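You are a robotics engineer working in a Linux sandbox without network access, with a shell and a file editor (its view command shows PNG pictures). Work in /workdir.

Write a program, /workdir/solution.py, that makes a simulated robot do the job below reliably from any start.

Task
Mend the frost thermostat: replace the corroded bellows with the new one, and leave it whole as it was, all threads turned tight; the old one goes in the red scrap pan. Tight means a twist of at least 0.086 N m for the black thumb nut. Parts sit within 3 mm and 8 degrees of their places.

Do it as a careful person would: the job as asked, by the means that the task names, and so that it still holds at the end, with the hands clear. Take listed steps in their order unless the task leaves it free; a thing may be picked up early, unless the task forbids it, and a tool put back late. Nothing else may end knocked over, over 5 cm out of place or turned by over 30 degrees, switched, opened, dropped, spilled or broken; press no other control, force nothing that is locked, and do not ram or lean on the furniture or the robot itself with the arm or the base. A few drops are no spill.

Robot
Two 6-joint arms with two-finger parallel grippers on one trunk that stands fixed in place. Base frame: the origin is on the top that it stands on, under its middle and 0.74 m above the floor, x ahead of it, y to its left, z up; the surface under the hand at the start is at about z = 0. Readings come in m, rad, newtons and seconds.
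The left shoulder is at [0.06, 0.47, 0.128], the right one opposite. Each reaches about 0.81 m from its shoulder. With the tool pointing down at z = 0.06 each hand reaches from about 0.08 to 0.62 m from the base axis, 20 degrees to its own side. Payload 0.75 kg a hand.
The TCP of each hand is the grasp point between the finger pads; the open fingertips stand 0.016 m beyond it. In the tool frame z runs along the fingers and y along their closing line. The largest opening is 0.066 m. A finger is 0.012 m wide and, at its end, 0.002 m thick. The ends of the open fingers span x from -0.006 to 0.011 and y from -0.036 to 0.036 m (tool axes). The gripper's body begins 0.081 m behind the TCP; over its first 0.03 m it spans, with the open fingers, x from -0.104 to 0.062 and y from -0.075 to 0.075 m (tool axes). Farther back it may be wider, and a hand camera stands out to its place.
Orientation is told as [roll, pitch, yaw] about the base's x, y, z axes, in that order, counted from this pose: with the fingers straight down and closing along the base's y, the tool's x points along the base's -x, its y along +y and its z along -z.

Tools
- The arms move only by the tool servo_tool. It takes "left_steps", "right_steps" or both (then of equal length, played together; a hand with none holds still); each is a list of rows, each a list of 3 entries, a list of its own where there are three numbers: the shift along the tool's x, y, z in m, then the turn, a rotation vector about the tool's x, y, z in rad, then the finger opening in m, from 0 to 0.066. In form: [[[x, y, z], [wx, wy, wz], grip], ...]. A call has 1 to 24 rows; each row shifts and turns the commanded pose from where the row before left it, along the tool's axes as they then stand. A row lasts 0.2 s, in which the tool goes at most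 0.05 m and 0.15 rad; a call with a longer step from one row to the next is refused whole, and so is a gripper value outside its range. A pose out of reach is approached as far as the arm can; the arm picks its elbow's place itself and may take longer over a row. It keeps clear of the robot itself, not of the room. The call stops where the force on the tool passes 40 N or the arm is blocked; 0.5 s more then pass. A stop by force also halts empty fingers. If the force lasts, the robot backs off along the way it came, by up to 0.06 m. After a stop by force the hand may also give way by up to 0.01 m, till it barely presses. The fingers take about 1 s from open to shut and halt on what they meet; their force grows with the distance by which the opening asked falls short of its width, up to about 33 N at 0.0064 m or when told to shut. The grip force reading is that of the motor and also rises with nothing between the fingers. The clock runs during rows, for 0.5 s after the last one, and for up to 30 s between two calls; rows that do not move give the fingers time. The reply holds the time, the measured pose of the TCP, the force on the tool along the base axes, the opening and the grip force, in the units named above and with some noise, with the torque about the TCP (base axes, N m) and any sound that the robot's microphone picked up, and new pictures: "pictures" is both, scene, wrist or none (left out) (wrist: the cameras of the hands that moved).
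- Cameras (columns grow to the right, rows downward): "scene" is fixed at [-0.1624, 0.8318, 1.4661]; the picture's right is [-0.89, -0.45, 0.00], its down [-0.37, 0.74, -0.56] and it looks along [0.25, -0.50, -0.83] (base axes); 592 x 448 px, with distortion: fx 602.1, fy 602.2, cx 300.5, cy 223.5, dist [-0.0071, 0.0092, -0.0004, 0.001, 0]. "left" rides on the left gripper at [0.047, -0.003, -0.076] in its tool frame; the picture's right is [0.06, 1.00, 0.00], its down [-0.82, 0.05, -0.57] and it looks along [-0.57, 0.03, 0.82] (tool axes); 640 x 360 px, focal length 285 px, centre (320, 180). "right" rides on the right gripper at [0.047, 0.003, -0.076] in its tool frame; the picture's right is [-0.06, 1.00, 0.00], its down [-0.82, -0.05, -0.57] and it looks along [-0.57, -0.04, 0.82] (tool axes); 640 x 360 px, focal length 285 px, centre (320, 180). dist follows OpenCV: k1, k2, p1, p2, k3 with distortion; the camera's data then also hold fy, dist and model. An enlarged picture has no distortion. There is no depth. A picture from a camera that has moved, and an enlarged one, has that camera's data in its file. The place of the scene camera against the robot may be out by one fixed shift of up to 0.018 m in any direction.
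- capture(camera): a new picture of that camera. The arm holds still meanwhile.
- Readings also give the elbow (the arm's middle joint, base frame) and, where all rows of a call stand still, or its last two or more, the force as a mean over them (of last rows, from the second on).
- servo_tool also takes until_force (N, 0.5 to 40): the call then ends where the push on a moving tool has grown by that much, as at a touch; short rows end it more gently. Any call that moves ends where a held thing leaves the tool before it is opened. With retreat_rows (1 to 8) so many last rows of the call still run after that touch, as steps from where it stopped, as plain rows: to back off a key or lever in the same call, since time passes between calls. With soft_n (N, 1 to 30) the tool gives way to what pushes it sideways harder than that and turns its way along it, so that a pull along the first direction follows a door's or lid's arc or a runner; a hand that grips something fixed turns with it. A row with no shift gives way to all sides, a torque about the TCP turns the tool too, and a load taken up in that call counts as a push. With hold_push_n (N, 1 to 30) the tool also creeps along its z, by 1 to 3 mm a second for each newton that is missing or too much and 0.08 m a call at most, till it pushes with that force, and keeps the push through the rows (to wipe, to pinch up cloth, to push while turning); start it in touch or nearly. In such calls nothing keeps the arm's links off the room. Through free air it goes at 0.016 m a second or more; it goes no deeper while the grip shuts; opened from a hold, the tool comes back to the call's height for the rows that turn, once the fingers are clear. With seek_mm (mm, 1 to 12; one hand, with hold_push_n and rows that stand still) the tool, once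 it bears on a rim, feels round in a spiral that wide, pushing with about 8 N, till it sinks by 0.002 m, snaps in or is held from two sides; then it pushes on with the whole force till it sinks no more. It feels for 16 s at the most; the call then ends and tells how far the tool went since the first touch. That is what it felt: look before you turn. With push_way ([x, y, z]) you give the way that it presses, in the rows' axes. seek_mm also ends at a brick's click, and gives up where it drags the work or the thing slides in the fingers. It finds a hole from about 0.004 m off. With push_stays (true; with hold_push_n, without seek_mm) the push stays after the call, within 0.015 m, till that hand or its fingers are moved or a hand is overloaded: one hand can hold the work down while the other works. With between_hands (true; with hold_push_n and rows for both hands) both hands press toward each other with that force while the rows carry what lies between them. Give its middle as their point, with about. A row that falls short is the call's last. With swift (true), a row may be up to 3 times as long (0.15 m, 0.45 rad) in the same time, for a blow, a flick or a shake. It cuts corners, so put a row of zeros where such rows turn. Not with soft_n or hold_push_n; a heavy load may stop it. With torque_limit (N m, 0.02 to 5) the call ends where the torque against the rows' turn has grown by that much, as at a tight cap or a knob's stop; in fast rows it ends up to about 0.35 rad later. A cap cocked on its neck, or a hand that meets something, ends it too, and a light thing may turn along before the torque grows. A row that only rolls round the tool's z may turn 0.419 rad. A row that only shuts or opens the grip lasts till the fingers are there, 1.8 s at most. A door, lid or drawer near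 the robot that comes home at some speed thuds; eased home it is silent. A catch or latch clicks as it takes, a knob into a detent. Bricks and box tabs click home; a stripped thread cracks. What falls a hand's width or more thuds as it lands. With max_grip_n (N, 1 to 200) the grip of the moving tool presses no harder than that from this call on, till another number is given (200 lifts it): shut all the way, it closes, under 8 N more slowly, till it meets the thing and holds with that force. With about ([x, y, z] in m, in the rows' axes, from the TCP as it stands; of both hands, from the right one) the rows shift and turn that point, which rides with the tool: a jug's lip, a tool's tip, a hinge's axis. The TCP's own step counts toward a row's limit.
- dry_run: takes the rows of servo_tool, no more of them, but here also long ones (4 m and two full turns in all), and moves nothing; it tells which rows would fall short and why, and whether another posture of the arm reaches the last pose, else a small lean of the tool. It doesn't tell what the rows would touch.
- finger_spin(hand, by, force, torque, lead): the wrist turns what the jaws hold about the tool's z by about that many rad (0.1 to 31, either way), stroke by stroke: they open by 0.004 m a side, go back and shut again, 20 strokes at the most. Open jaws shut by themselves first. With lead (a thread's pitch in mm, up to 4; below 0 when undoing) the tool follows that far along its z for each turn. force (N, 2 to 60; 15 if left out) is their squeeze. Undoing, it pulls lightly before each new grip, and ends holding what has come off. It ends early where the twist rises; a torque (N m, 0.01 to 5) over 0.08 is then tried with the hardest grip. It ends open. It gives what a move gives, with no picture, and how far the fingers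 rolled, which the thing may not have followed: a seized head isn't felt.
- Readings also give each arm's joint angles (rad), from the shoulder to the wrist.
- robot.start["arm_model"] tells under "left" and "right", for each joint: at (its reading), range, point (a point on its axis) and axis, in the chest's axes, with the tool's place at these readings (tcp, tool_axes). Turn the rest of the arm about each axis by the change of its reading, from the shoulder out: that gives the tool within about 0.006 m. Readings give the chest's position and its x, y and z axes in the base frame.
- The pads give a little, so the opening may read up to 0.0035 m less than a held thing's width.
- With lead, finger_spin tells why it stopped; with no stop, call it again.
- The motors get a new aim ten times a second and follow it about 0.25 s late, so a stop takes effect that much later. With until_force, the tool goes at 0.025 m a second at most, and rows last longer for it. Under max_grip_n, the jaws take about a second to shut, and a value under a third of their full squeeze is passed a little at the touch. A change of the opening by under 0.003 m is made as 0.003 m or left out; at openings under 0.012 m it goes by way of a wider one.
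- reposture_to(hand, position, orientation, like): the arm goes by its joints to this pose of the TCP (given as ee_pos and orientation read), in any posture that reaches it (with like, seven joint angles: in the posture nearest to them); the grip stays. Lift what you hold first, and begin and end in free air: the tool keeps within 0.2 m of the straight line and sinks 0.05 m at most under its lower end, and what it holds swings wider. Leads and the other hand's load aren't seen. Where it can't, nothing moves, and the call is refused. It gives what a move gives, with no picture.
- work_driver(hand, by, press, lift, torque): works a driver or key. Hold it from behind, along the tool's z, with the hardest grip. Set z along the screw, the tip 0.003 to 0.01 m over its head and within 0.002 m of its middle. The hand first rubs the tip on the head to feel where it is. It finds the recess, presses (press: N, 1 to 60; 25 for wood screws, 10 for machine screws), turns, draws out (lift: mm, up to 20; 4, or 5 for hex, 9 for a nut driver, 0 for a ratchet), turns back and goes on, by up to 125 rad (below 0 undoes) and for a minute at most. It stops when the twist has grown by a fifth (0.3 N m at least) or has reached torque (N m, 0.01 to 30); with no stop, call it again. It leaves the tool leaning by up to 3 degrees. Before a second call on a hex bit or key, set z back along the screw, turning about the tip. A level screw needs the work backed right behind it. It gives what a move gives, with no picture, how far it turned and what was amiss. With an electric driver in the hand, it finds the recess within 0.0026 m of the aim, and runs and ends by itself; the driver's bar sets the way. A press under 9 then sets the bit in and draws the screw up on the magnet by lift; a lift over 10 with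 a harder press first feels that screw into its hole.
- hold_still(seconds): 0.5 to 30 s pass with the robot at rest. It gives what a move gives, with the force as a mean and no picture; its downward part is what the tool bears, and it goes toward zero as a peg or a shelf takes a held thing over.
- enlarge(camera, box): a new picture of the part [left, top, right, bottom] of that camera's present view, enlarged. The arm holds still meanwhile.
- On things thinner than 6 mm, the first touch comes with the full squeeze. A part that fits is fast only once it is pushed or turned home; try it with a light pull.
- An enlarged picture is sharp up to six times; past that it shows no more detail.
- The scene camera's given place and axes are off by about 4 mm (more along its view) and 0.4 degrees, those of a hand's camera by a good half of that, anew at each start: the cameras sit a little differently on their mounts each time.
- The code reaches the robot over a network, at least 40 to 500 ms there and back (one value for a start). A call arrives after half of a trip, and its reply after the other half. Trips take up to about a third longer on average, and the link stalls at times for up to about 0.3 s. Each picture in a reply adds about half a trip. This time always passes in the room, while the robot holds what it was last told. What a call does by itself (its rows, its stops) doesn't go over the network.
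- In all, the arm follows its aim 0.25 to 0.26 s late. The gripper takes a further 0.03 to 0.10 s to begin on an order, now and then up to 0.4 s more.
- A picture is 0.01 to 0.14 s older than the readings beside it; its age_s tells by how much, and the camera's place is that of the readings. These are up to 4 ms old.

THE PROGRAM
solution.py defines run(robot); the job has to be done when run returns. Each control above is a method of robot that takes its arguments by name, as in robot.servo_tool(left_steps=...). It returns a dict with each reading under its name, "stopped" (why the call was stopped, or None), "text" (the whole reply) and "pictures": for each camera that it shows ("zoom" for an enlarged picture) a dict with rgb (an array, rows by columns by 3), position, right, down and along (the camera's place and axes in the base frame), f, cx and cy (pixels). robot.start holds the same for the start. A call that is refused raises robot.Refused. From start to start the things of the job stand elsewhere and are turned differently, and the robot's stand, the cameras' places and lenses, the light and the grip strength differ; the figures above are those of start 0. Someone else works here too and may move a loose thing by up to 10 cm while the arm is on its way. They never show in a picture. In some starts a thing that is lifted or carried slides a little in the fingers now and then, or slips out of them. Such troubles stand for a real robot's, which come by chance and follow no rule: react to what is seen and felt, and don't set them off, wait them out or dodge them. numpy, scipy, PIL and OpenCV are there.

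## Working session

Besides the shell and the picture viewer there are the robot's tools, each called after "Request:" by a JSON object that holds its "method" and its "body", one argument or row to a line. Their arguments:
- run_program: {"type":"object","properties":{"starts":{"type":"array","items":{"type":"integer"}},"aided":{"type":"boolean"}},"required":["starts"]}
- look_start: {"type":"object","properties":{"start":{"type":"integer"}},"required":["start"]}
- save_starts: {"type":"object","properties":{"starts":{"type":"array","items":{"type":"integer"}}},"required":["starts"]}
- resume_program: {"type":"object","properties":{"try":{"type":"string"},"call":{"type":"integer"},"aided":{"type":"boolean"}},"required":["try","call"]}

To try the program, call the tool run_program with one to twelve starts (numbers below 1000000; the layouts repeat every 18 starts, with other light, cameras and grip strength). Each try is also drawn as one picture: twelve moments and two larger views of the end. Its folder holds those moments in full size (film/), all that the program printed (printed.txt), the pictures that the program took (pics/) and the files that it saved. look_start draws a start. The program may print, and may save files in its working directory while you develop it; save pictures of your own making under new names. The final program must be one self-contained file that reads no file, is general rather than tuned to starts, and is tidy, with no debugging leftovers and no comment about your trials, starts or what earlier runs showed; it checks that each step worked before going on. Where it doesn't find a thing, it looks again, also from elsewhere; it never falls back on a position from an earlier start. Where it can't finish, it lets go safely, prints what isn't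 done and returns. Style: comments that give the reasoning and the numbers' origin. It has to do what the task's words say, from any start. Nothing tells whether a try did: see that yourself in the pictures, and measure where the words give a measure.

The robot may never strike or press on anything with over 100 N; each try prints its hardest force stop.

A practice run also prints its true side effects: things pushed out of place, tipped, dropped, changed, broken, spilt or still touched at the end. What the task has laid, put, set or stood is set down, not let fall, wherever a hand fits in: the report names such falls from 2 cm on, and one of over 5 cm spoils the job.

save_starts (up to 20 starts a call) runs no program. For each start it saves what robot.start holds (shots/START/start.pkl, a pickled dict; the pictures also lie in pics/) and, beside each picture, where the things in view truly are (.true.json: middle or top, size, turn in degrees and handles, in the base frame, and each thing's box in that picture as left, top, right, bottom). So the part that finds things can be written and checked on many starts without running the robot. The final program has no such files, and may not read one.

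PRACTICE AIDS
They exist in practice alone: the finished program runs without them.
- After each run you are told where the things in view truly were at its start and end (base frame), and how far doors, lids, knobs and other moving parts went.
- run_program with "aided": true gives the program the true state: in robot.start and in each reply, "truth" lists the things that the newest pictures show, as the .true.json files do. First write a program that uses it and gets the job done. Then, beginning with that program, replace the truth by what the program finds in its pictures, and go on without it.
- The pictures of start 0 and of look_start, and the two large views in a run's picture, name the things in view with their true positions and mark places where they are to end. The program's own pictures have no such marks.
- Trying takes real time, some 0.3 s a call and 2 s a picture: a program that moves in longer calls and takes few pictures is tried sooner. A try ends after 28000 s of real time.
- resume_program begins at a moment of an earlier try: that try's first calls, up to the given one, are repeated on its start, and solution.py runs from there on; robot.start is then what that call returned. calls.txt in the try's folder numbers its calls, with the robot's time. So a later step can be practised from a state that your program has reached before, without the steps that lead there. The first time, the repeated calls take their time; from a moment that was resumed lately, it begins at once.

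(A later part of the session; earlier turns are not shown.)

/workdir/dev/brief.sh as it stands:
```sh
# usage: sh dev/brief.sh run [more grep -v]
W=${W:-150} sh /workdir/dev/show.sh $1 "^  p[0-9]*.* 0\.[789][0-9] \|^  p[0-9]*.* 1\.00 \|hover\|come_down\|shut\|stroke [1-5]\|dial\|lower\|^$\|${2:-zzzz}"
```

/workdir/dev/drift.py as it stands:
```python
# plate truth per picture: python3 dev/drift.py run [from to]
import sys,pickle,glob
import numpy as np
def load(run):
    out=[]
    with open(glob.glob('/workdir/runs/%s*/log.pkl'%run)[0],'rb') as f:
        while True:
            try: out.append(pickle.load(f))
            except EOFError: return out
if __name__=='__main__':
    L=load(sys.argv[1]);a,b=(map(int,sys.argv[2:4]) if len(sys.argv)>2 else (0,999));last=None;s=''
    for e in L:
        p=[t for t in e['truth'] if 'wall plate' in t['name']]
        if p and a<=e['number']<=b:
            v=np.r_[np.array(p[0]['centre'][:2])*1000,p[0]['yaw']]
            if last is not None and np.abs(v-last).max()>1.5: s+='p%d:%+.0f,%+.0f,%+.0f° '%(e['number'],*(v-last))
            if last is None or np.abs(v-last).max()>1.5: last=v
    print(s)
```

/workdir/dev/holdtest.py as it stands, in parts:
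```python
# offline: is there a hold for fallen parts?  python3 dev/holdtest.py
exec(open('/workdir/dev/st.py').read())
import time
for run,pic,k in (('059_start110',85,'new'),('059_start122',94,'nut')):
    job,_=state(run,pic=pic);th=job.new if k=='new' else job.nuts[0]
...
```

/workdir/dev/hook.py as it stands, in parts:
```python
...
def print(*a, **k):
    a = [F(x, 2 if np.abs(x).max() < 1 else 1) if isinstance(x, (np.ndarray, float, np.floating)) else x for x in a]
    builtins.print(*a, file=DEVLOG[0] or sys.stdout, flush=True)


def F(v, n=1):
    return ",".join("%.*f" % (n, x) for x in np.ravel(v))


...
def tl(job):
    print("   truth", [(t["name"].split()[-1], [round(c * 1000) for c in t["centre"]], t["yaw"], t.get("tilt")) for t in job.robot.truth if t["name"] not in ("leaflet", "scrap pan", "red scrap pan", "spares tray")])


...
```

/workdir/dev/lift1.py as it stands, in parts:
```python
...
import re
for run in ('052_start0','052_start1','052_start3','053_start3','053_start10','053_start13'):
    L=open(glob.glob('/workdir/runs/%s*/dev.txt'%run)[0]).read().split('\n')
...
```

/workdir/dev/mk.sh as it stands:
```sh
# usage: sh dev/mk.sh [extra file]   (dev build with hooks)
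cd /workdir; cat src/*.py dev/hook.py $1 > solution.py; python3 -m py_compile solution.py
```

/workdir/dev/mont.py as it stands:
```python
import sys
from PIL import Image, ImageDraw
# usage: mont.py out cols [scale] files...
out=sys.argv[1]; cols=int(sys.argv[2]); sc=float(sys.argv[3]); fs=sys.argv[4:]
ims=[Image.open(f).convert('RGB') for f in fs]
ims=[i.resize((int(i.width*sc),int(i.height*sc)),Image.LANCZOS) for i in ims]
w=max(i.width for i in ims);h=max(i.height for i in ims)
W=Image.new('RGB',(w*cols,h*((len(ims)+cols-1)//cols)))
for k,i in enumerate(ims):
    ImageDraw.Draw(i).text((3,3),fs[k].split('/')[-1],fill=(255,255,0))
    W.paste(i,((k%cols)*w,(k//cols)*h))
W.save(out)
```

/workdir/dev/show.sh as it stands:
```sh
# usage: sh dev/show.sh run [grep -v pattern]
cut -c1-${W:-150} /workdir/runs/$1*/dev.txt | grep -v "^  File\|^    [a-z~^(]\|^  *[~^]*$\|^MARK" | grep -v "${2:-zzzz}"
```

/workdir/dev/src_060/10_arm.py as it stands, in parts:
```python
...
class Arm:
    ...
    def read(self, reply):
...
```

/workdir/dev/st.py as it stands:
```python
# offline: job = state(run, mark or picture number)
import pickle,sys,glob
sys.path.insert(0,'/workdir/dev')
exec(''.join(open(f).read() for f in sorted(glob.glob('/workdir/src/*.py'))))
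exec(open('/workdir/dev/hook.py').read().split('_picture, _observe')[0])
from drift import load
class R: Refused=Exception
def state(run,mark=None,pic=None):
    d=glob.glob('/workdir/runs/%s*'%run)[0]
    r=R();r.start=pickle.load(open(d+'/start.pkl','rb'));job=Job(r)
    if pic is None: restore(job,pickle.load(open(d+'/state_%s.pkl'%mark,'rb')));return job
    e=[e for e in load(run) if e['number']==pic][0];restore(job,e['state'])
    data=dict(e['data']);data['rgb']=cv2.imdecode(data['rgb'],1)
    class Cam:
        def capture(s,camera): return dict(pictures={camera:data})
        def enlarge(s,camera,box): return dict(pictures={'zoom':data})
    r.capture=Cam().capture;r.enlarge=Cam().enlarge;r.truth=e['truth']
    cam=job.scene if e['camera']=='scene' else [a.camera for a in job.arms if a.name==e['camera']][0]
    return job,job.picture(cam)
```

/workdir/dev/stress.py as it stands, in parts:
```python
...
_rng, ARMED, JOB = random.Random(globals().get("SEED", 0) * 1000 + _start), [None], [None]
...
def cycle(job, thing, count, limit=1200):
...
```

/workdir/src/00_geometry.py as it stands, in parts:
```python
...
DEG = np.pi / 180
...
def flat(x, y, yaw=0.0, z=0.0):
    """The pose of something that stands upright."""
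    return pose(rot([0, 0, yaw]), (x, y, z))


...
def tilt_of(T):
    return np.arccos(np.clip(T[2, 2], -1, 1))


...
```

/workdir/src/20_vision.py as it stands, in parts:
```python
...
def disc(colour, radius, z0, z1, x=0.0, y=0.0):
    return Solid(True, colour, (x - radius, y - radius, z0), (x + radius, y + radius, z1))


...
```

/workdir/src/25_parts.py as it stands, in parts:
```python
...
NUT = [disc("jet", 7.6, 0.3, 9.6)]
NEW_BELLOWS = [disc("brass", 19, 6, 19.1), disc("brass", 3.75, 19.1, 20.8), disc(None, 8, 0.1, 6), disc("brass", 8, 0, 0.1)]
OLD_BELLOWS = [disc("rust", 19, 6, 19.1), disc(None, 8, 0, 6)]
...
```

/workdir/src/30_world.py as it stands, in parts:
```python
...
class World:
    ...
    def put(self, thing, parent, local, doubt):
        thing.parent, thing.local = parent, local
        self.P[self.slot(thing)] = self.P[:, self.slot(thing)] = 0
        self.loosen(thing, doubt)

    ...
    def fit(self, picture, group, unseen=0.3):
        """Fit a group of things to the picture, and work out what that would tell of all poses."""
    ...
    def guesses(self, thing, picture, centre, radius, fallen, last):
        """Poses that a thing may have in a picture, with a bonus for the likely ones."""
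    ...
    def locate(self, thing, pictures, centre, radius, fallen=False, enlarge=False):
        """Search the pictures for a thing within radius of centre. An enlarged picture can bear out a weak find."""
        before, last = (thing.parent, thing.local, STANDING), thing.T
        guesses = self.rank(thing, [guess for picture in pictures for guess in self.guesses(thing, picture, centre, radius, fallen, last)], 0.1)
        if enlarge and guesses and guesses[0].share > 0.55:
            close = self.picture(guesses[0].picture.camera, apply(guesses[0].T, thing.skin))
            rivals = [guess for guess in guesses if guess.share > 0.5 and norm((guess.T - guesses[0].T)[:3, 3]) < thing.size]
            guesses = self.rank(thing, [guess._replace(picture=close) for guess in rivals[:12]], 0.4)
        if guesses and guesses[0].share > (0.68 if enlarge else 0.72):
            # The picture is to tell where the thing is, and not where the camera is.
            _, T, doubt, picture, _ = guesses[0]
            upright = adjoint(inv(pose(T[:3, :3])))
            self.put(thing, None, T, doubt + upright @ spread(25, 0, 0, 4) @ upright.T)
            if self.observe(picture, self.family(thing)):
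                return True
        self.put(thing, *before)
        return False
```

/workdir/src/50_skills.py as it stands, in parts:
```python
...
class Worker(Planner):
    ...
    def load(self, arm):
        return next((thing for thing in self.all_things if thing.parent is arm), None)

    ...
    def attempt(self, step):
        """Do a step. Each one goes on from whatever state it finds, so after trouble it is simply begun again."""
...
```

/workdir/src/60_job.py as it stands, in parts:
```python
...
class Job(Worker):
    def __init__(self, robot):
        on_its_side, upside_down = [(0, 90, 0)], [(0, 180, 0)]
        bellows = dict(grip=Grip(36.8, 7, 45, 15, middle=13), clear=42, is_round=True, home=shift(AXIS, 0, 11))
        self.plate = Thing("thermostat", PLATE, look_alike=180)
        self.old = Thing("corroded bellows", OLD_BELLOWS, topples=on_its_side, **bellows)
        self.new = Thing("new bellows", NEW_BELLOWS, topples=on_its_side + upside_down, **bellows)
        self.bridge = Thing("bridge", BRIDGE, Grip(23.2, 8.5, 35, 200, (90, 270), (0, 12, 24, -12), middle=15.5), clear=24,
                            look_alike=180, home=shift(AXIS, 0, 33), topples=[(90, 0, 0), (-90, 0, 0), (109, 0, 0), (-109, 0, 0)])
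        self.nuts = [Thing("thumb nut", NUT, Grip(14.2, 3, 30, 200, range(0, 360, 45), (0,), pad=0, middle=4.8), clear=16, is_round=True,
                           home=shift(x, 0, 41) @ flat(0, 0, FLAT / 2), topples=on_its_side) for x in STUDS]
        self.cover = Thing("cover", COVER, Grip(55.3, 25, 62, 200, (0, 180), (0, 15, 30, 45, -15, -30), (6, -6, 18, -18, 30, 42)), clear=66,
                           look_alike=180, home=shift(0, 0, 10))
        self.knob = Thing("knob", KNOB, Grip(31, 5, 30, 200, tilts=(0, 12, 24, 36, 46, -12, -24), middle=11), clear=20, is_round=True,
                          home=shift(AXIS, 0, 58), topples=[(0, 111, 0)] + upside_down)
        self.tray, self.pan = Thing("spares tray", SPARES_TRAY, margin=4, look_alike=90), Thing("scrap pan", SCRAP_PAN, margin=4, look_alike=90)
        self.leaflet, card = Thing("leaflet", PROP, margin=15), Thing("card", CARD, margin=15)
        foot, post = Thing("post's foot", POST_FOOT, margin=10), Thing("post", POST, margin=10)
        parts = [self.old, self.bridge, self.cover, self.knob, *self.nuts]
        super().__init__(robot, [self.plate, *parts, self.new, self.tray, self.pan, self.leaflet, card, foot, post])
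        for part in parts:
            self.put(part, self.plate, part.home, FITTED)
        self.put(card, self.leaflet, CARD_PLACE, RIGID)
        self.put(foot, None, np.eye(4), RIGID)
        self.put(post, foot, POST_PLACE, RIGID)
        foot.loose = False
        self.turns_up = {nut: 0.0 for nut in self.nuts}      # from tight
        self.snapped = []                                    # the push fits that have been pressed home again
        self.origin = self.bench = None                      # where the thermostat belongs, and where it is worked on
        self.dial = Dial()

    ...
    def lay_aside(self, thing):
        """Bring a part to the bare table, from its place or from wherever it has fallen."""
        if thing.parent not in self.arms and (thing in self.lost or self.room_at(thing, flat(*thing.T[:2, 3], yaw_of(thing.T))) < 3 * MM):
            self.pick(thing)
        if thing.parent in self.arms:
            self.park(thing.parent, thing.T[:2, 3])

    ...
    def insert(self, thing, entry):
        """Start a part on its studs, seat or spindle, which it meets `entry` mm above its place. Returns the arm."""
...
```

```bash
cd /workdir; cat > dev/fliptest.py <<'E'
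exec(open('/workdir/dev/st.py').read())
import builtins
for run in ('059_start110','059_start119','059_start122','054_start104','054_start101','052_start0','052_start3'):
    try: L=load(run)
    except Exception as e: continue
    for e in L:
        if e['zoom'] and any(t['name']=='new bellows' for t in e['truth']):
            try: job,p=state(run,pic=e['number'])
            except Exception as x: print(run,'err',x); break
            t=[t for t in e['truth'] if t['name']=='new bellows'][0]
            job.new.local=flat(*t['centre'][:2]); job.new.parent=None
            G=list(job.guesses(job.new,p,np.array(t['centre'][:2]),0.03,True,job.new.T))
            out={}
            for g in G:
                job.put(job.new,None,g.T,g.doubt); f=job.fit(p,[job.new]); k=int(round(tilt_of(g.T)/DEG/90))*90
                out[k]=max(out.get(k,(0,)),(f.share+.4*f.detail+g.bonus,f.share,f.detail,g.bonus))
            builtins.print(run,e['number'],t['tilt'],{k:F(np.array(v),2) for k,v in out.items()})
E
OMP_NUM_THREADS=1 python3 dev/fliptest.py
```

```text
059_start110 12 0 {0: '1.40,0.96,0.58,0.21', 90: '0.27,0.10,0.12,0.13', 180: '1.28,0.96,0.35,0.18'}
059_start110 77 180 {0: '1.21,0.96,0.12,0.20', 90: '0.25,0.12,0.05,0.11', 180: '1.27,0.96,0.30,0.18'}
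059_start119 12 0 {0: '1.39,0.96,0.55,0.21', 90: '0.31,0.14,0.07,0.14', 180: '1.25,0.96,0.26,0.18'}
059_start119 22 0 {0: '0.40,0.30,0.00,0.10'}
059_start119 56 0 {0: '0.40,0.23,0.18,0.10'}
059_start122 12 0 {0: '1.30,0.96,0.48,0.15', 90: '0.23,0.08,0.11,0.11', 180: '1.19,0.96,0.24,0.13'}
059_start122 89 0 {0: '0.42,0.32,0.00,0.10'}
054_start104 14 0 {0: '1.36,0.96,0.41,0.23', 90: '0.35,0.18,0.08,0.14', 180: '1.26,0.96,0.22,0.20'}
054_start104 66 0 {0: '0.40,0.30,0.00,0.10'}
054_start104 77 0 {0: '0.40,0.30,0.00,0.10'}
054_start104 86 0 {0: '1.25,0.93,0.37,0.17', 90: '0.24,0.11,0.06,0.11', 180: '1.09,0.94,0.00,0.15'}
054_start104 97 0 {0: '1.21,0.87,0.60,0.10'}
054_start104 106 0 {0: '0.40,0.30,0.00,0.10'}
054_start101 12 0 {0: '1.39,0.96,0.54,0.21', 90: '0.40,0.20,0.15,0.14', 180: '1.27,0.97,0.30,0.18'}
054_start101 18 0 {0: '0.40,0.30,0.00,0.10'}
054_start101 60 0 {0: '0.40,0.30,0.00,0.10'}
054_start101 62 0 {0: '0.40,0.30,0.00,0.10'}
```

```bash
cd /workdir; python3 - <<'E'
import sys; sys.path.insert(0,'/workdir/dev'); from sub import *
sub('25','''disc(None, 8, 0.1, 6), disc("brass", 8, 0, 0.1)]''','''disc(None, 7.75, 0.1, 6), disc("brass", 7.75, 0, 0.1)]''')
sub('30','''rivals[:12]], 0.4)''','''rivals[:12]], 0.6)''')
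E
cat > dev/s1.py <<'E'
RESUME, FIRST, LAST = ("059_start122", "6"), 6, 6
def extra(job):
    for prepare, thing, count in ((None, job.nuts[0], 3), (lambda: job.lay_aside(job.bridge), job.bridge, 4), (job.scrap_old, job.new, 4)):
        try:
            if prepare: job.attempt(prepare)
            cycle(job, thing, count, 500)
        except Trouble as trouble:
            ARMED[0] = None; print("CYCLE FAILED", thing.name, trouble); job.attempt(job.stand_down)
    job.robot.capture(camera="scene"); tl(job)
E
cat dev/stress.py dev/s1.py > /tmp/x.py; sh dev/mk.sh /tmp/x.py
```

```text
(no output)
```

Request:
{"method": "resume_program", "body": {
  "try": "059_start122",
  "call": 306,
  "aided": true
}}

```text
start 122: the program ran to its end; ended at 1335 s after 310 calls; force stops 0; side effects: none; picture: runs/060_start122/film.png
truly, at the start (base frame, m): thermostat wall plate middle [0.287, 0.075, 0.025], turned -112.0 degrees; new bellows middle [0.076, 0.241, 0.015], turned -69.0 degrees; vented cover middle [0.287, 0.075, 0.034], turned -112.0 degrees; temperature knob middle [0.284, 0.067, 0.067], turned -112.0 degrees; red scrap pan top [0.14, -0.17, 0.004], turned -90.0 degrees; leaflet middle [0.529, 0.179, 0.133], turned -92.0 degrees; scrap pan middle [0.14, -0.17, 0.015], turned -90.0 degrees; spares tray middle [0.076, 0.241, 0.012], turned -69.0 degrees
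truly, at the end (base frame, m): thermostat wall plate middle [0.287, 0.07, 0.025], turned -113.0 degrees; new bellows middle [0.419, 0.176, 0.019], turned 177.0 degrees; switch bridge middle [0.206, 0.03, 0.012], turned -117.0 degrees; black thumb nut middle [0.341, 0.159, 0.005], turned 131.0 degrees; black thumb nut middle [0.239, -0.017, 0.005], turned -108.0 degrees; vented cover middle [0.208, 0.12, 0.024], turned -114.0 degrees; temperature knob middle [0.361, 0.025, 0.01], turned -113.0 degrees; corroded bellows middle [0.146, -0.171, 0.015], turned 0.0 degrees; red scrap pan top [0.14, -0.17, 0.004], turned -90.0 degrees; spares tray middle [0.076, 0.241, 0.012], turned -69.0 degrees; scrap pan middle [0.14, -0.17, 0.015], turned -90.0 degrees; leaflet middle [0.529, 0.179, 0.133], turned -92.0 degrees
```

```bash
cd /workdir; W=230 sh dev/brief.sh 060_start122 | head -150
```

```text
   DROP thumb nut from -61.7,65.8,66.7 -> at 374,103,5 on plate -63,65,5 yaw -145.0 tilt 0 z [0.0, 0.01]
   TROUBLE something has slipped from the left hand
     rank thumb nut 0.92 0.78 b0.10 t0 377,101,-0 | 0.79 0.79 b-0.04 t9 377,102,-1 | 0.76 0.79 b-0.04 t14 376,102,-1 | 0.75 0.76 b-0.04 t12 376,101,0 6
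     rank thumb nut 1.24 0.92 b0.10 t0 377,102,0 | 1.20 0.90 b-0.04 t2 377,102,-1 | 1.02 0.81 b-0.04 t2 376,101,-1 | 0.94 0.92 b-0.04 t3 377,102,3 5
CYCLE thumb nut 0 in tries 1  real 57
   DROP thumb nut from -51.6,53.8,73.2 -> at 299,100,62 on plate -30,-3,62 yaw -128.0 tilt 0 z [0.057, 0.068]
   TROUBLE something has slipped from the left hand
     rank thumb nut 0.28 0.16 b0.10 t2 306,99,40 | 0.19 0.09 b0.10 t0 361,97,0 2
     rank thumb nut 0.23 0.13 b0.10 t0 302,99,43 | 0.21 0.11 b0.10 t0 361,97,-0 2
     rank thumb nut 0.57 0.47 b0.10 t0 302,99,43 | 0.23 0.13 b0.10 t0 361,97,-0 2
     rank thumb nut 0.40 0.30 b0.10 t0 361,97,0 | 0.40 0.30 b0.10 t0 302,99,43 2
     rank thumb nut 0.88 0.70 b0.14 t0 308,-22,0 | 0.86 0.70 b0.12 t0 309,-20,0 | 0.85 0.70 b0.13 t90 310,-12,8 | 0.83 0.67 b0.14 t90 312,-14,8 17
     rank thumb nut 1.33 0.88 b0.14 t0 308,-22,0 | 1.31 0.88 b0.12 t0 309,-20,0 | 1.10 0.88 b0.13 t90 310,-12,8 | 1.07 0.83 b0.14 t90 310,-13,8 12
CYCLE thumb nut 0 out tries 1  real 36
   DROP thumb nut from 78.0,55.6,85.1 -> at 283,-13,7 on plate 80,27,7 yaw 9.0 tilt 90 z [-0.003, 0.018]
   TROUBLE something has slipped from the left hand
     rank thumb nut 0.58 0.60 b-0.04 t16 285,-15,-1 | 0.48 0.33 b0.12 t90 285,-10,8 | 0.48 0.33 b0.12 t90 287,-19,8 | 0.46 0.33 b0.11 t90 285,-9,8 9
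     rank thumb nut 0.31 0.31 b-0.04 t11 285,-15,-1 1
     rank thumb nut 0.71 0.53 b0.13 t90 285,-11,8 | 0.71 0.53 b0.13 t90 285,-11,8 | 0.70 0.54 b0.12 t90 286,-21,8 | 0.65 0.64 b-0.02 t17 285,-16,-2 10
     rank thumb nut 0.53 0.43 b0.10 t0 302,99,42 | 0.23 0.13 b0.10 t0 310,-22,0 2
     rank thumb nut 0.68 0.58 b0.10 t90 284,-7,8 | 0.68 0.58 b0.10 t90 287,-17,8 | 0.40 0.30 b0.10 t0 302,99,43 | 0.40 0.30 b0.10 t90 286,-7,8 10
     rank thumb nut 0.89 0.79 b0.10 t90 284,-7,8 | 0.83 0.73 b0.10 t90 286,-17,8 2
  p18 c370 r nut 0.66 n=40 d=0.2,-0.2,2.1 0.4 e 1,4,10 88
CYCLE thumb nut 1 in tries 1  real 161
   DROP thumb nut from -102.2,17.1,16.8 -> at 344,160,5 on plate -103,14,5 yaw 98.0 tilt 0 z [0.0, 0.01]
   TROUBLE something has slipped from the left hand
     rank thumb nut 1.00 0.83 b0.15 t0 348,157,-0 | 0.96 0.83 b0.11 t0 347,158,-0 | 0.95 0.83 b0.10 t0 347,157,-0 | 0.86 0.82 b0.02 t8 348,157,1 16
     rank thumb nut 1.10 0.80 b0.10 t0 347,157,-0 | 1.10 0.79 b0.11 t0 347,158,-0 | 1.08 0.74 b0.15 t0 347,157,-0 | 1.01 0.88 b0.02 t2 348,157,0 11
CYCLE thumb nut 1 out tries 1  real 22
   DROP thumb nut from -64.9,10.2,70.6 -> at 341,159,5 on plate -101,12,5 yaw 98.0 tilt 0 z [0.0, 0.01]
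   TROUBLE something has slipped from the left hand
     rank thumb nut 0.93 0.76 b0.13 t0 344,155,-0 | 0.81 0.77 b-0.00 t10 344,155,-1 | 0.80 0.77 b-0.00 t12 344,155,-0 | 0.79 0.77 b-0.00 t12 344,155,-1 10
     rank thumb nut 1.28 0.89 b0.13 t0 344,155,0 | 1.03 0.83 b-0.00 t13 345,156,-2 | 0.83 0.61 b-0.00 t5 344,155,0 | 0.76 0.51 b-0.00 t3 344,156,-2 6
CYCLE thumb nut 2 in tries 1  real 56
   DROP thumb nut from -102.8,17.7,72.2 -> at 341,159,5 on plate -101,12,5 yaw 131.0 tilt 0 z [0.0, 0.01]
   TROUBLE something has slipped from the left hand
     rank thumb nut 0.95 0.77 b0.15 t0 345,155,-0 | 0.90 0.77 b0.10 t0 345,155,-0 | 0.81 0.76 b0.02 t10 345,155,-1 | 0.81 0.78 b0.02 t13 344,156,-1 12
     rank thumb nut 1.32 0.92 b0.15 t0 345,155,0 | 1.27 0.92 b0.10 t0 345,155,0 | 1.20 0.89 b0.02 t3 345,155,-2 | 1.09 0.75 b0.02 t3 344,156,-2 6
CYCLE thumb nut 2 out tries 1  real 20
   DROP bridge from 65.3,-29.5,63.8 -> at 184,2,18 on plate 105,-70,17 yaw -73.0 tilt 0 z [0.0, 0.035]
   TROUBLE something has slipped from the left hand
     rank bridge 0.31 0.20 b0.10 t1 285,66,32 | 0.14 0.04 b0.10 t0 240,31,0 2
     rank bridge 1.03 0.86 b0.14 t0 187,0,-0 | 1.02 0.86 b0.12 t0 187,0,-0 | 0.91 0.85 b0.01 t1 187,0,1 | 0.90 0.85 b0.01 t1 187,0,1 12
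     rank bridge 1.42 0.81 b0.14 t0 187,0,-0 | 1.41 0.81 b0.12 t0 187,1,-0 | 1.29 0.81 b0.01 t0 187,0,-0 | 1.28 0.80 b0.01 t1 187,0,-1 6
CYCLE bridge 0 in tries 1  real 70
   DROP bridge from 102.7,-54.7,66.2 -> at 207,30,12 on plate 71,-61,11 yaw -117.0 tilt 90 z [0.0, 0.024]
   TROUBLE something has slipped from the left hand
     rank bridge 0.44 0.32 b0.10 t2 286,65,31 | 0.44 0.28 b0.15 t90 202,-83,12 | 0.44 0.28 b0.15 t90 202,-83,12 | 0.42 0.28 b0.14 t90 202,-83,12 22
     rank bridge 0.63 0.51 b0.10 t109 227,21,13 | 0.63 0.51 b0.10 t109 226,21,15 | 0.62 0.51 b0.08 t109 227,21,13 | 0.61 0.51 b0.08 t109 226,21,15 12
     rank bridge 0.45 0.35 b0.10 t0 206,-4,0 | 0.40 0.30 b0.10 t0 288,63,35 2
     rank bridge 1.03 0.81 b0.20 t90 226,21,12 | 1.03 0.81 b0.20 t90 226,21,12 | 1.01 0.81 b0.18 t90 226,21,12 | 1.01 0.81 b0.18 t90 226,21,12 8
     rank bridge 1.27 0.86 b0.20 t90 226,21,12 | 1.26 0.86 b0.20 t90 226,21,12 | 1.21 0.84 b0.18 t90 226,21,12 | 1.21 0.84 b0.18 t90 226,21,12 6
   TROUBLE no hand can get at the bridge
     rank bridge 1.02 0.81 b0.20 t90 227,21,12 | 1.00 0.81 b0.18 t90 227,21,12 | 0.93 0.81 b0.10 t90 227,21,13 | 0.36 0.25 b0.10 t1 289,62,31 10
     rank bridge 1.29 0.88 b0.20 t90 227,21,12 | 1.25 0.88 b0.18 t90 227,21,12 | 1.21 0.88 b0.10 t90 227,21,12 3
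   TROUBLE no hand can get at the bridge
CYCLE FAILED bridge no hand can get at the bridge
  p46 c505 r bellow 0.67 n=77 d=-0.7,0.1,-0.8 0.1 e -1,-0,-0 -0
   DROP new bellows from 8.7,-24.1,54.6 -> at 419,176,19 on plate -148,75,20 yaw 177.0 tilt 90 z [-0.007, 0.044]
   TROUBLE something has slipped from the left hand
     rank bridge 0.40 0.30 b0.10 t90 227,21,12 | 0.40 0.30 b0.10 t90 218,-94,42 | 0.39 0.30 b0.09 t90 221,-103,42 | 0.39 0.30 b0.09 t90 218,-115,42 8
     rank bridge 0.72 0.56 b0.10 t90 226,20,11 | 0.43 0.30 b0.13 t90 216,-96,12 | 0.43 0.30 b0.13 t90 216,-96,12 | 0.41 0.30 b0.11 t90 216,-96,12 10
     rank bridge 1.04 0.58 b0.10 t90 226,20,7 1
     rank bridge 0.49 0.39 b0.10 t1 287,64,35 | 0.42 0.30 b0.12 t90 194,24,12 | 0.40 0.30 b0.10 t90 194,24,12 | 0.40 0.30 b0.10 t90 227,21,12 4
     rank bridge 0.44 0.19 b0.22 t90 134,-108,12 | 0.40 0.30 b0.10 t90 227,21,12 | 0.40 0.17 b0.21 t90 134,-107,12 | 0.39 0.16 b0.20 t90 134,-108,12 12
     rank bridge 0.60 0.45 b0.10 t90 226,20,12 | 0.16 0.05 b0.10 t1 288,64,32 2
     rank bridge 0.70 0.54 b0.10 t90 226,20,11 | 0.50 0.27 b0.22 t90 177,-72,12 | 0.48 0.27 b0.20 t90 177,-72,12 | 0.38 0.14 b0.23 t90 184,-102,12 20
     rank bridge 0.87 0.70 b0.10 t90 226,20,12 | 0.45 0.22 b0.20 t90 193,-73,12 | 0.45 0.20 b0.22 t90 194,-73,12 | 0.44 0.21 b0.21 t90 147,-109,12 22
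     rank bridge 1.06 0.68 b0.10 t90 227,21,10 1
  p58 c539 l bridge 0.63 n=329 d=1.4,0.7,0.7 1.0 e 18,-8,10 -0
     rank new bellows 0.21 0.08 b0.10 t0 268,70,0 | 0.19 0.08 b0.10 t1 288,63,15 2
     rank new bellows 0.23 0.11 b0.10 t0 271,69,0 | 0.20 0.08 b0.10 t0 288,62,14 2
     rank new bellows 0.28 0.17 b0.10 t0 265,73,0 | 0.25 0.13 b0.10 t0 288,63,13 2
     rank new bellows 0.32 0.20 b0.10 t1 287,61,15 | 0.21 0.11 b0.10 t0 262,74,-0 2
     rank new bellows 0.26 0.16 b0.10 t0 266,72,-0 | 0.23 0.11 b0.10 t0 288,63,13 2
     rank new bellows 0.21 0.09 b0.10 t0 260,74,-0 | 0.20 0.10 b0.10 t0 288,62,14 2
     rank new bellows 0.30 0.16 b0.10 t0 267,70,0 | 0.23 0.12 b0.10 t1 288,63,14 2
     rank new bellows 0.23 0.12 b0.10 t0 260,74,-0 | 0.19 0.08 b0.10 t0 288,63,14 2
     rank new bellows 0.40 0.30 b0.10 t0 266,72,0 | 0.22 0.12 b0.10 t2 288,65,13 2
     rank new bellows 0.28 0.17 b0.10 t0 265,72,0 | 0.26 0.13 b0.10 t0 287,63,13 2
     rank new bellows 0.40 0.30 b0.10 t0 266,72,0 | 0.19 0.09 b0.10 t0 287,63,13 2
     rank new bellows 0.58 0.41 b0.11 t90 417,183,19 | 0.24 0.12 b0.10 t0 269,69,0 | 0.22 0.13 b0.07 t90 416,174,19 | 0.22 0.13 b0.07 t90 416,174,19 5
     rank new bellows 0.28 0.17 b0.10 t0 265,72,-0 | 0.26 0.13 b0.10 t0 288,63,13 2
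     rank new bellows 0.40 0.30 b0.10 t0 266,72,0 | 0.40 0.30 b0.10 t0 287,63,13 2
     rank new bellows 0.79 0.66 b0.11 t90 416,167,19 | 0.52 0.40 b0.09 t90 419,175,19 | 0.50 0.38 b0.08 t90 414,173,19 | 0.49 0.37 b0.10 t90 405,194,19 11
     rank new bellows 0.75 0.46 b0.11 t90 417,166,19 1
     rank new bellows 0.24 0.12 b0.10 t0 287,63,13 | 0.20 0.10 b0.10 t0 263,72,-0 2
     rank new bellows 0.27 0.16 b0.10 t0 287,63,13 | 0.23 0.13 b0.10 t0 262,75,-0 2
     rank new bellows 0.24 0.14 b0.10 t1 288,63,15 | 0.19 0.08 b0.10 t0 266,71,-0 2
     rank new bellows 0.82 0.80 b-0.00 t15 422,167,6 | 0.82 0.80 b-0.00 t16 424,170,5 | 0.81 0.80 b-0.01 t17 423,176,4 | 0.81 0.79 b-0.00 t18 423,167,6 34
     rank new bellows 0.92 0.91 b-0.00 t23 425,172,5 | 0.85 0.83 b-0.00 t23 424,169,5 | 0.71 0.73 b-0.04 t28 429,185,3 | 0.69 0.69 b-0.01 t23 425,177,4 12
  p79 c575 r bellow FAIL 0.43 n=127 d=0.0,0.0,0.0 0.0 e 6,-4,12 -180
     rank new bellows 0.69 0.55 b0.11 t180 427,178,21 | 0.67 0.55 b0.10 t180 429,178,21 | 0.65 0.49 b0.13 t0 424,176,0 | 0.58 0.48 b0.09 t0 429,174,-0 24
   TROUBLE no hand can get at the new bellows
     rank new bellows 0.40 0.30 b0.10 t0 266,72,0 | 0.40 0.30 b0.10 t0 287,63,13 2
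     rank new bellows 0.24 0.11 b0.10 t0 271,70,0 | 0.21 0.08 b0.10 t0 288,62,14 2
     rank new bellows 0.28 0.17 b0.10 t0 265,72,-0 | 0.26 0.13 b0.10 t0 288,63,13 2
     rank new bellows 0.29 0.17 b0.10 t0 287,62,14 | 0.19 0.09 b0.10 t0 266,72,0 2
     rank new bellows 0.20 0.08 b0.10 t1 288,63,13 | 0.20 0.10 b0.10 t0 262,72,-0 2
     rank new bellows 0.21 0.08 b0.10 t0 261,73,-0 | 0.21 0.10 b0.10 t0 287,63,14 2
     rank new bellows 0.25 0.11 b0.10 t0 267,71,0 | 0.22 0.12 b0.10 t1 288,63,14 2
     rank new bellows 0.20 0.09 b0.10 t0 261,74,-0 | 0.19 0.07 b0.10 t0 288,63,14 2
     rank new bellows 0.40 0.30 b0.10 t0 266,72,0 | 0.40 0.30 b0.10 t0 287,63,13 2
     rank new bellows 0.28 0.17 b0.10 t0 265,72,0 | 0.25 0.13 b0.10 t0 288,63,13 2
     rank new bellows 0.40 0.30 b0.10 t0 266,72,0 | 0.40 0.30 b0.10 t0 287,63,13 2
     rank new bellows 0.58 0.42 b0.10 t90 418,183,19 | 0.26 0.15 b0.08 t90 413,176,19 | 0.26 0.15 b0.08 t90 413,176,19 | 0.23 0.10 b0.10 t0 271,71,0 5
     rank new bellows 0.28 0.17 b0.10 t0 265,72,0 | 0.26 0.13 b0.10 t0 288,63,13 2
     rank new bellows 0.40 0.30 b0.10 t0 266,72,0 | 0.40 0.30 b0.10 t0 287,63,13 2
     rank new bellows 0.69 0.55 b0.11 t90 417,167,19 | 0.68 0.54 b0.10 t90 419,191,19 | 0.55 0.42 b0.09 t90 418,191,19 | 0.52 0.39 b0.10 t90 412,168,19 11
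     rank new bellows 0.31 0.21 b0.10 t0 264,73,-0 | 0.25 0.11 b0.10 t0 287,64,8 2
     rank new bellows 0.25 0.15 b0.10 t0 287,63,13 | 0.23 0.13 b0.10 t0 263,74,-0 2
     rank new bellows 0.25 0.14 b0.10 t1 288,63,15 | 0.19 0.08 b0.10 t0 266,72,-0 2
     rank new bellows 0.85 0.62 b0.19 t90 420,166,19 | 0.81 0.80 b-0.00 t16 423,166,5 | 0.81 0.69 b0.11 t180 425,173,21 | 0.80 0.79 b-0.01 t18 426,172,4 36
     rank new bellows 0.91 0.46 b0.19 t90 421,168,19 | 0.74 0.74 b-0.00 t23 424,168,5 | 0.69 0.71 b-0.03 t28 429,186,3 | 0.69 0.72 b-0.04 t20 428,166,6 12
     rank new bellows 0.68 0.55 b0.10 t180 429,178,21 | 0.65 0.49 b0.13 t0 424,176,0 | 0.58 0.48 b0.09 t0 429,174,-0 | 0.56 0.44 b0.11 t0 418,172,0 24
   TROUBLE no hand can get at the new bellows
CYCLE FAILED new bellows no hand can get at the new bellows
   truth [('plate', [287, 70, 25], -113.0, 0), ('bellows', [419, 176, 19], 177.0, 90), ('bridge', [206, 30, 12], -117.0, 90), ('nut', [341, 159, 5], 131.0, 0), ('nut', [239, -17, 5], -108.0, 0), ('cover', [208, 120, 24], -114.0, 0
END calls 616 pictures 101 real 818
```

```bash
cd /workdir/runs/060_start122; grep -n "  p[0-9]" dev.txt | sed -n 1,400p | awk '{print $2,$3,$4,$5,$6}' | tr '\n' ';' | cut -c1-1500; python3 ../../dev/mont.py /tmp/m.png 2 0.67 v_078_* v_079_* v_041_* v_042_*
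```

```text
p1 c309 l thermo 0.93;p1 c309 l nut 0.95;p3 c321 l nut 0.92;p4 c323 l thermo 0.94;p4 c323 l nut 0.95;p10 c343 l nut 0.88;p11 c345 l nut 0.95;p17 c367 l nut 0.76;p18 c370 r thermo 0.88;p18 c370 r nut 0.66;p19 c381 r nut 0.87;p20 c385 r nut 0.95;p21 c388 l nut 0.95;p23 c403 l nut 0.81;p24 c405 l thermo 0.73;p24 c405 l nut 0.95;p26 c416 l nut 0.89;p27 c418 l nut 0.95;p29 c432 l nut 0.92;p30 c434 l thermo 0.97;p31 c443 l bridge 0.88;p32 c447 l thermo 0.81;p32 c447 l bridge 0.94;p33 c449 l thermo 0.81;p33 c449 l bridge 0.94;p36 c465 l bridge 0.81;p37 c467 l thermo 0.81;p37 c467 l bridge 0.95;p42 c489 r bridge 0.86;p44 c492 r bridge 0.87;p45 c495 r thermo 0.94;p46 c505 r bellow 0.67;p46 c505 r pan 0.98;p47 c507 r bellow 0.95;p48 c511 r bellow 0.98;p49 c514 l bellow 0.98;p58 c539 l bridge 0.63;p79 c575 r bellow FAIL;
```

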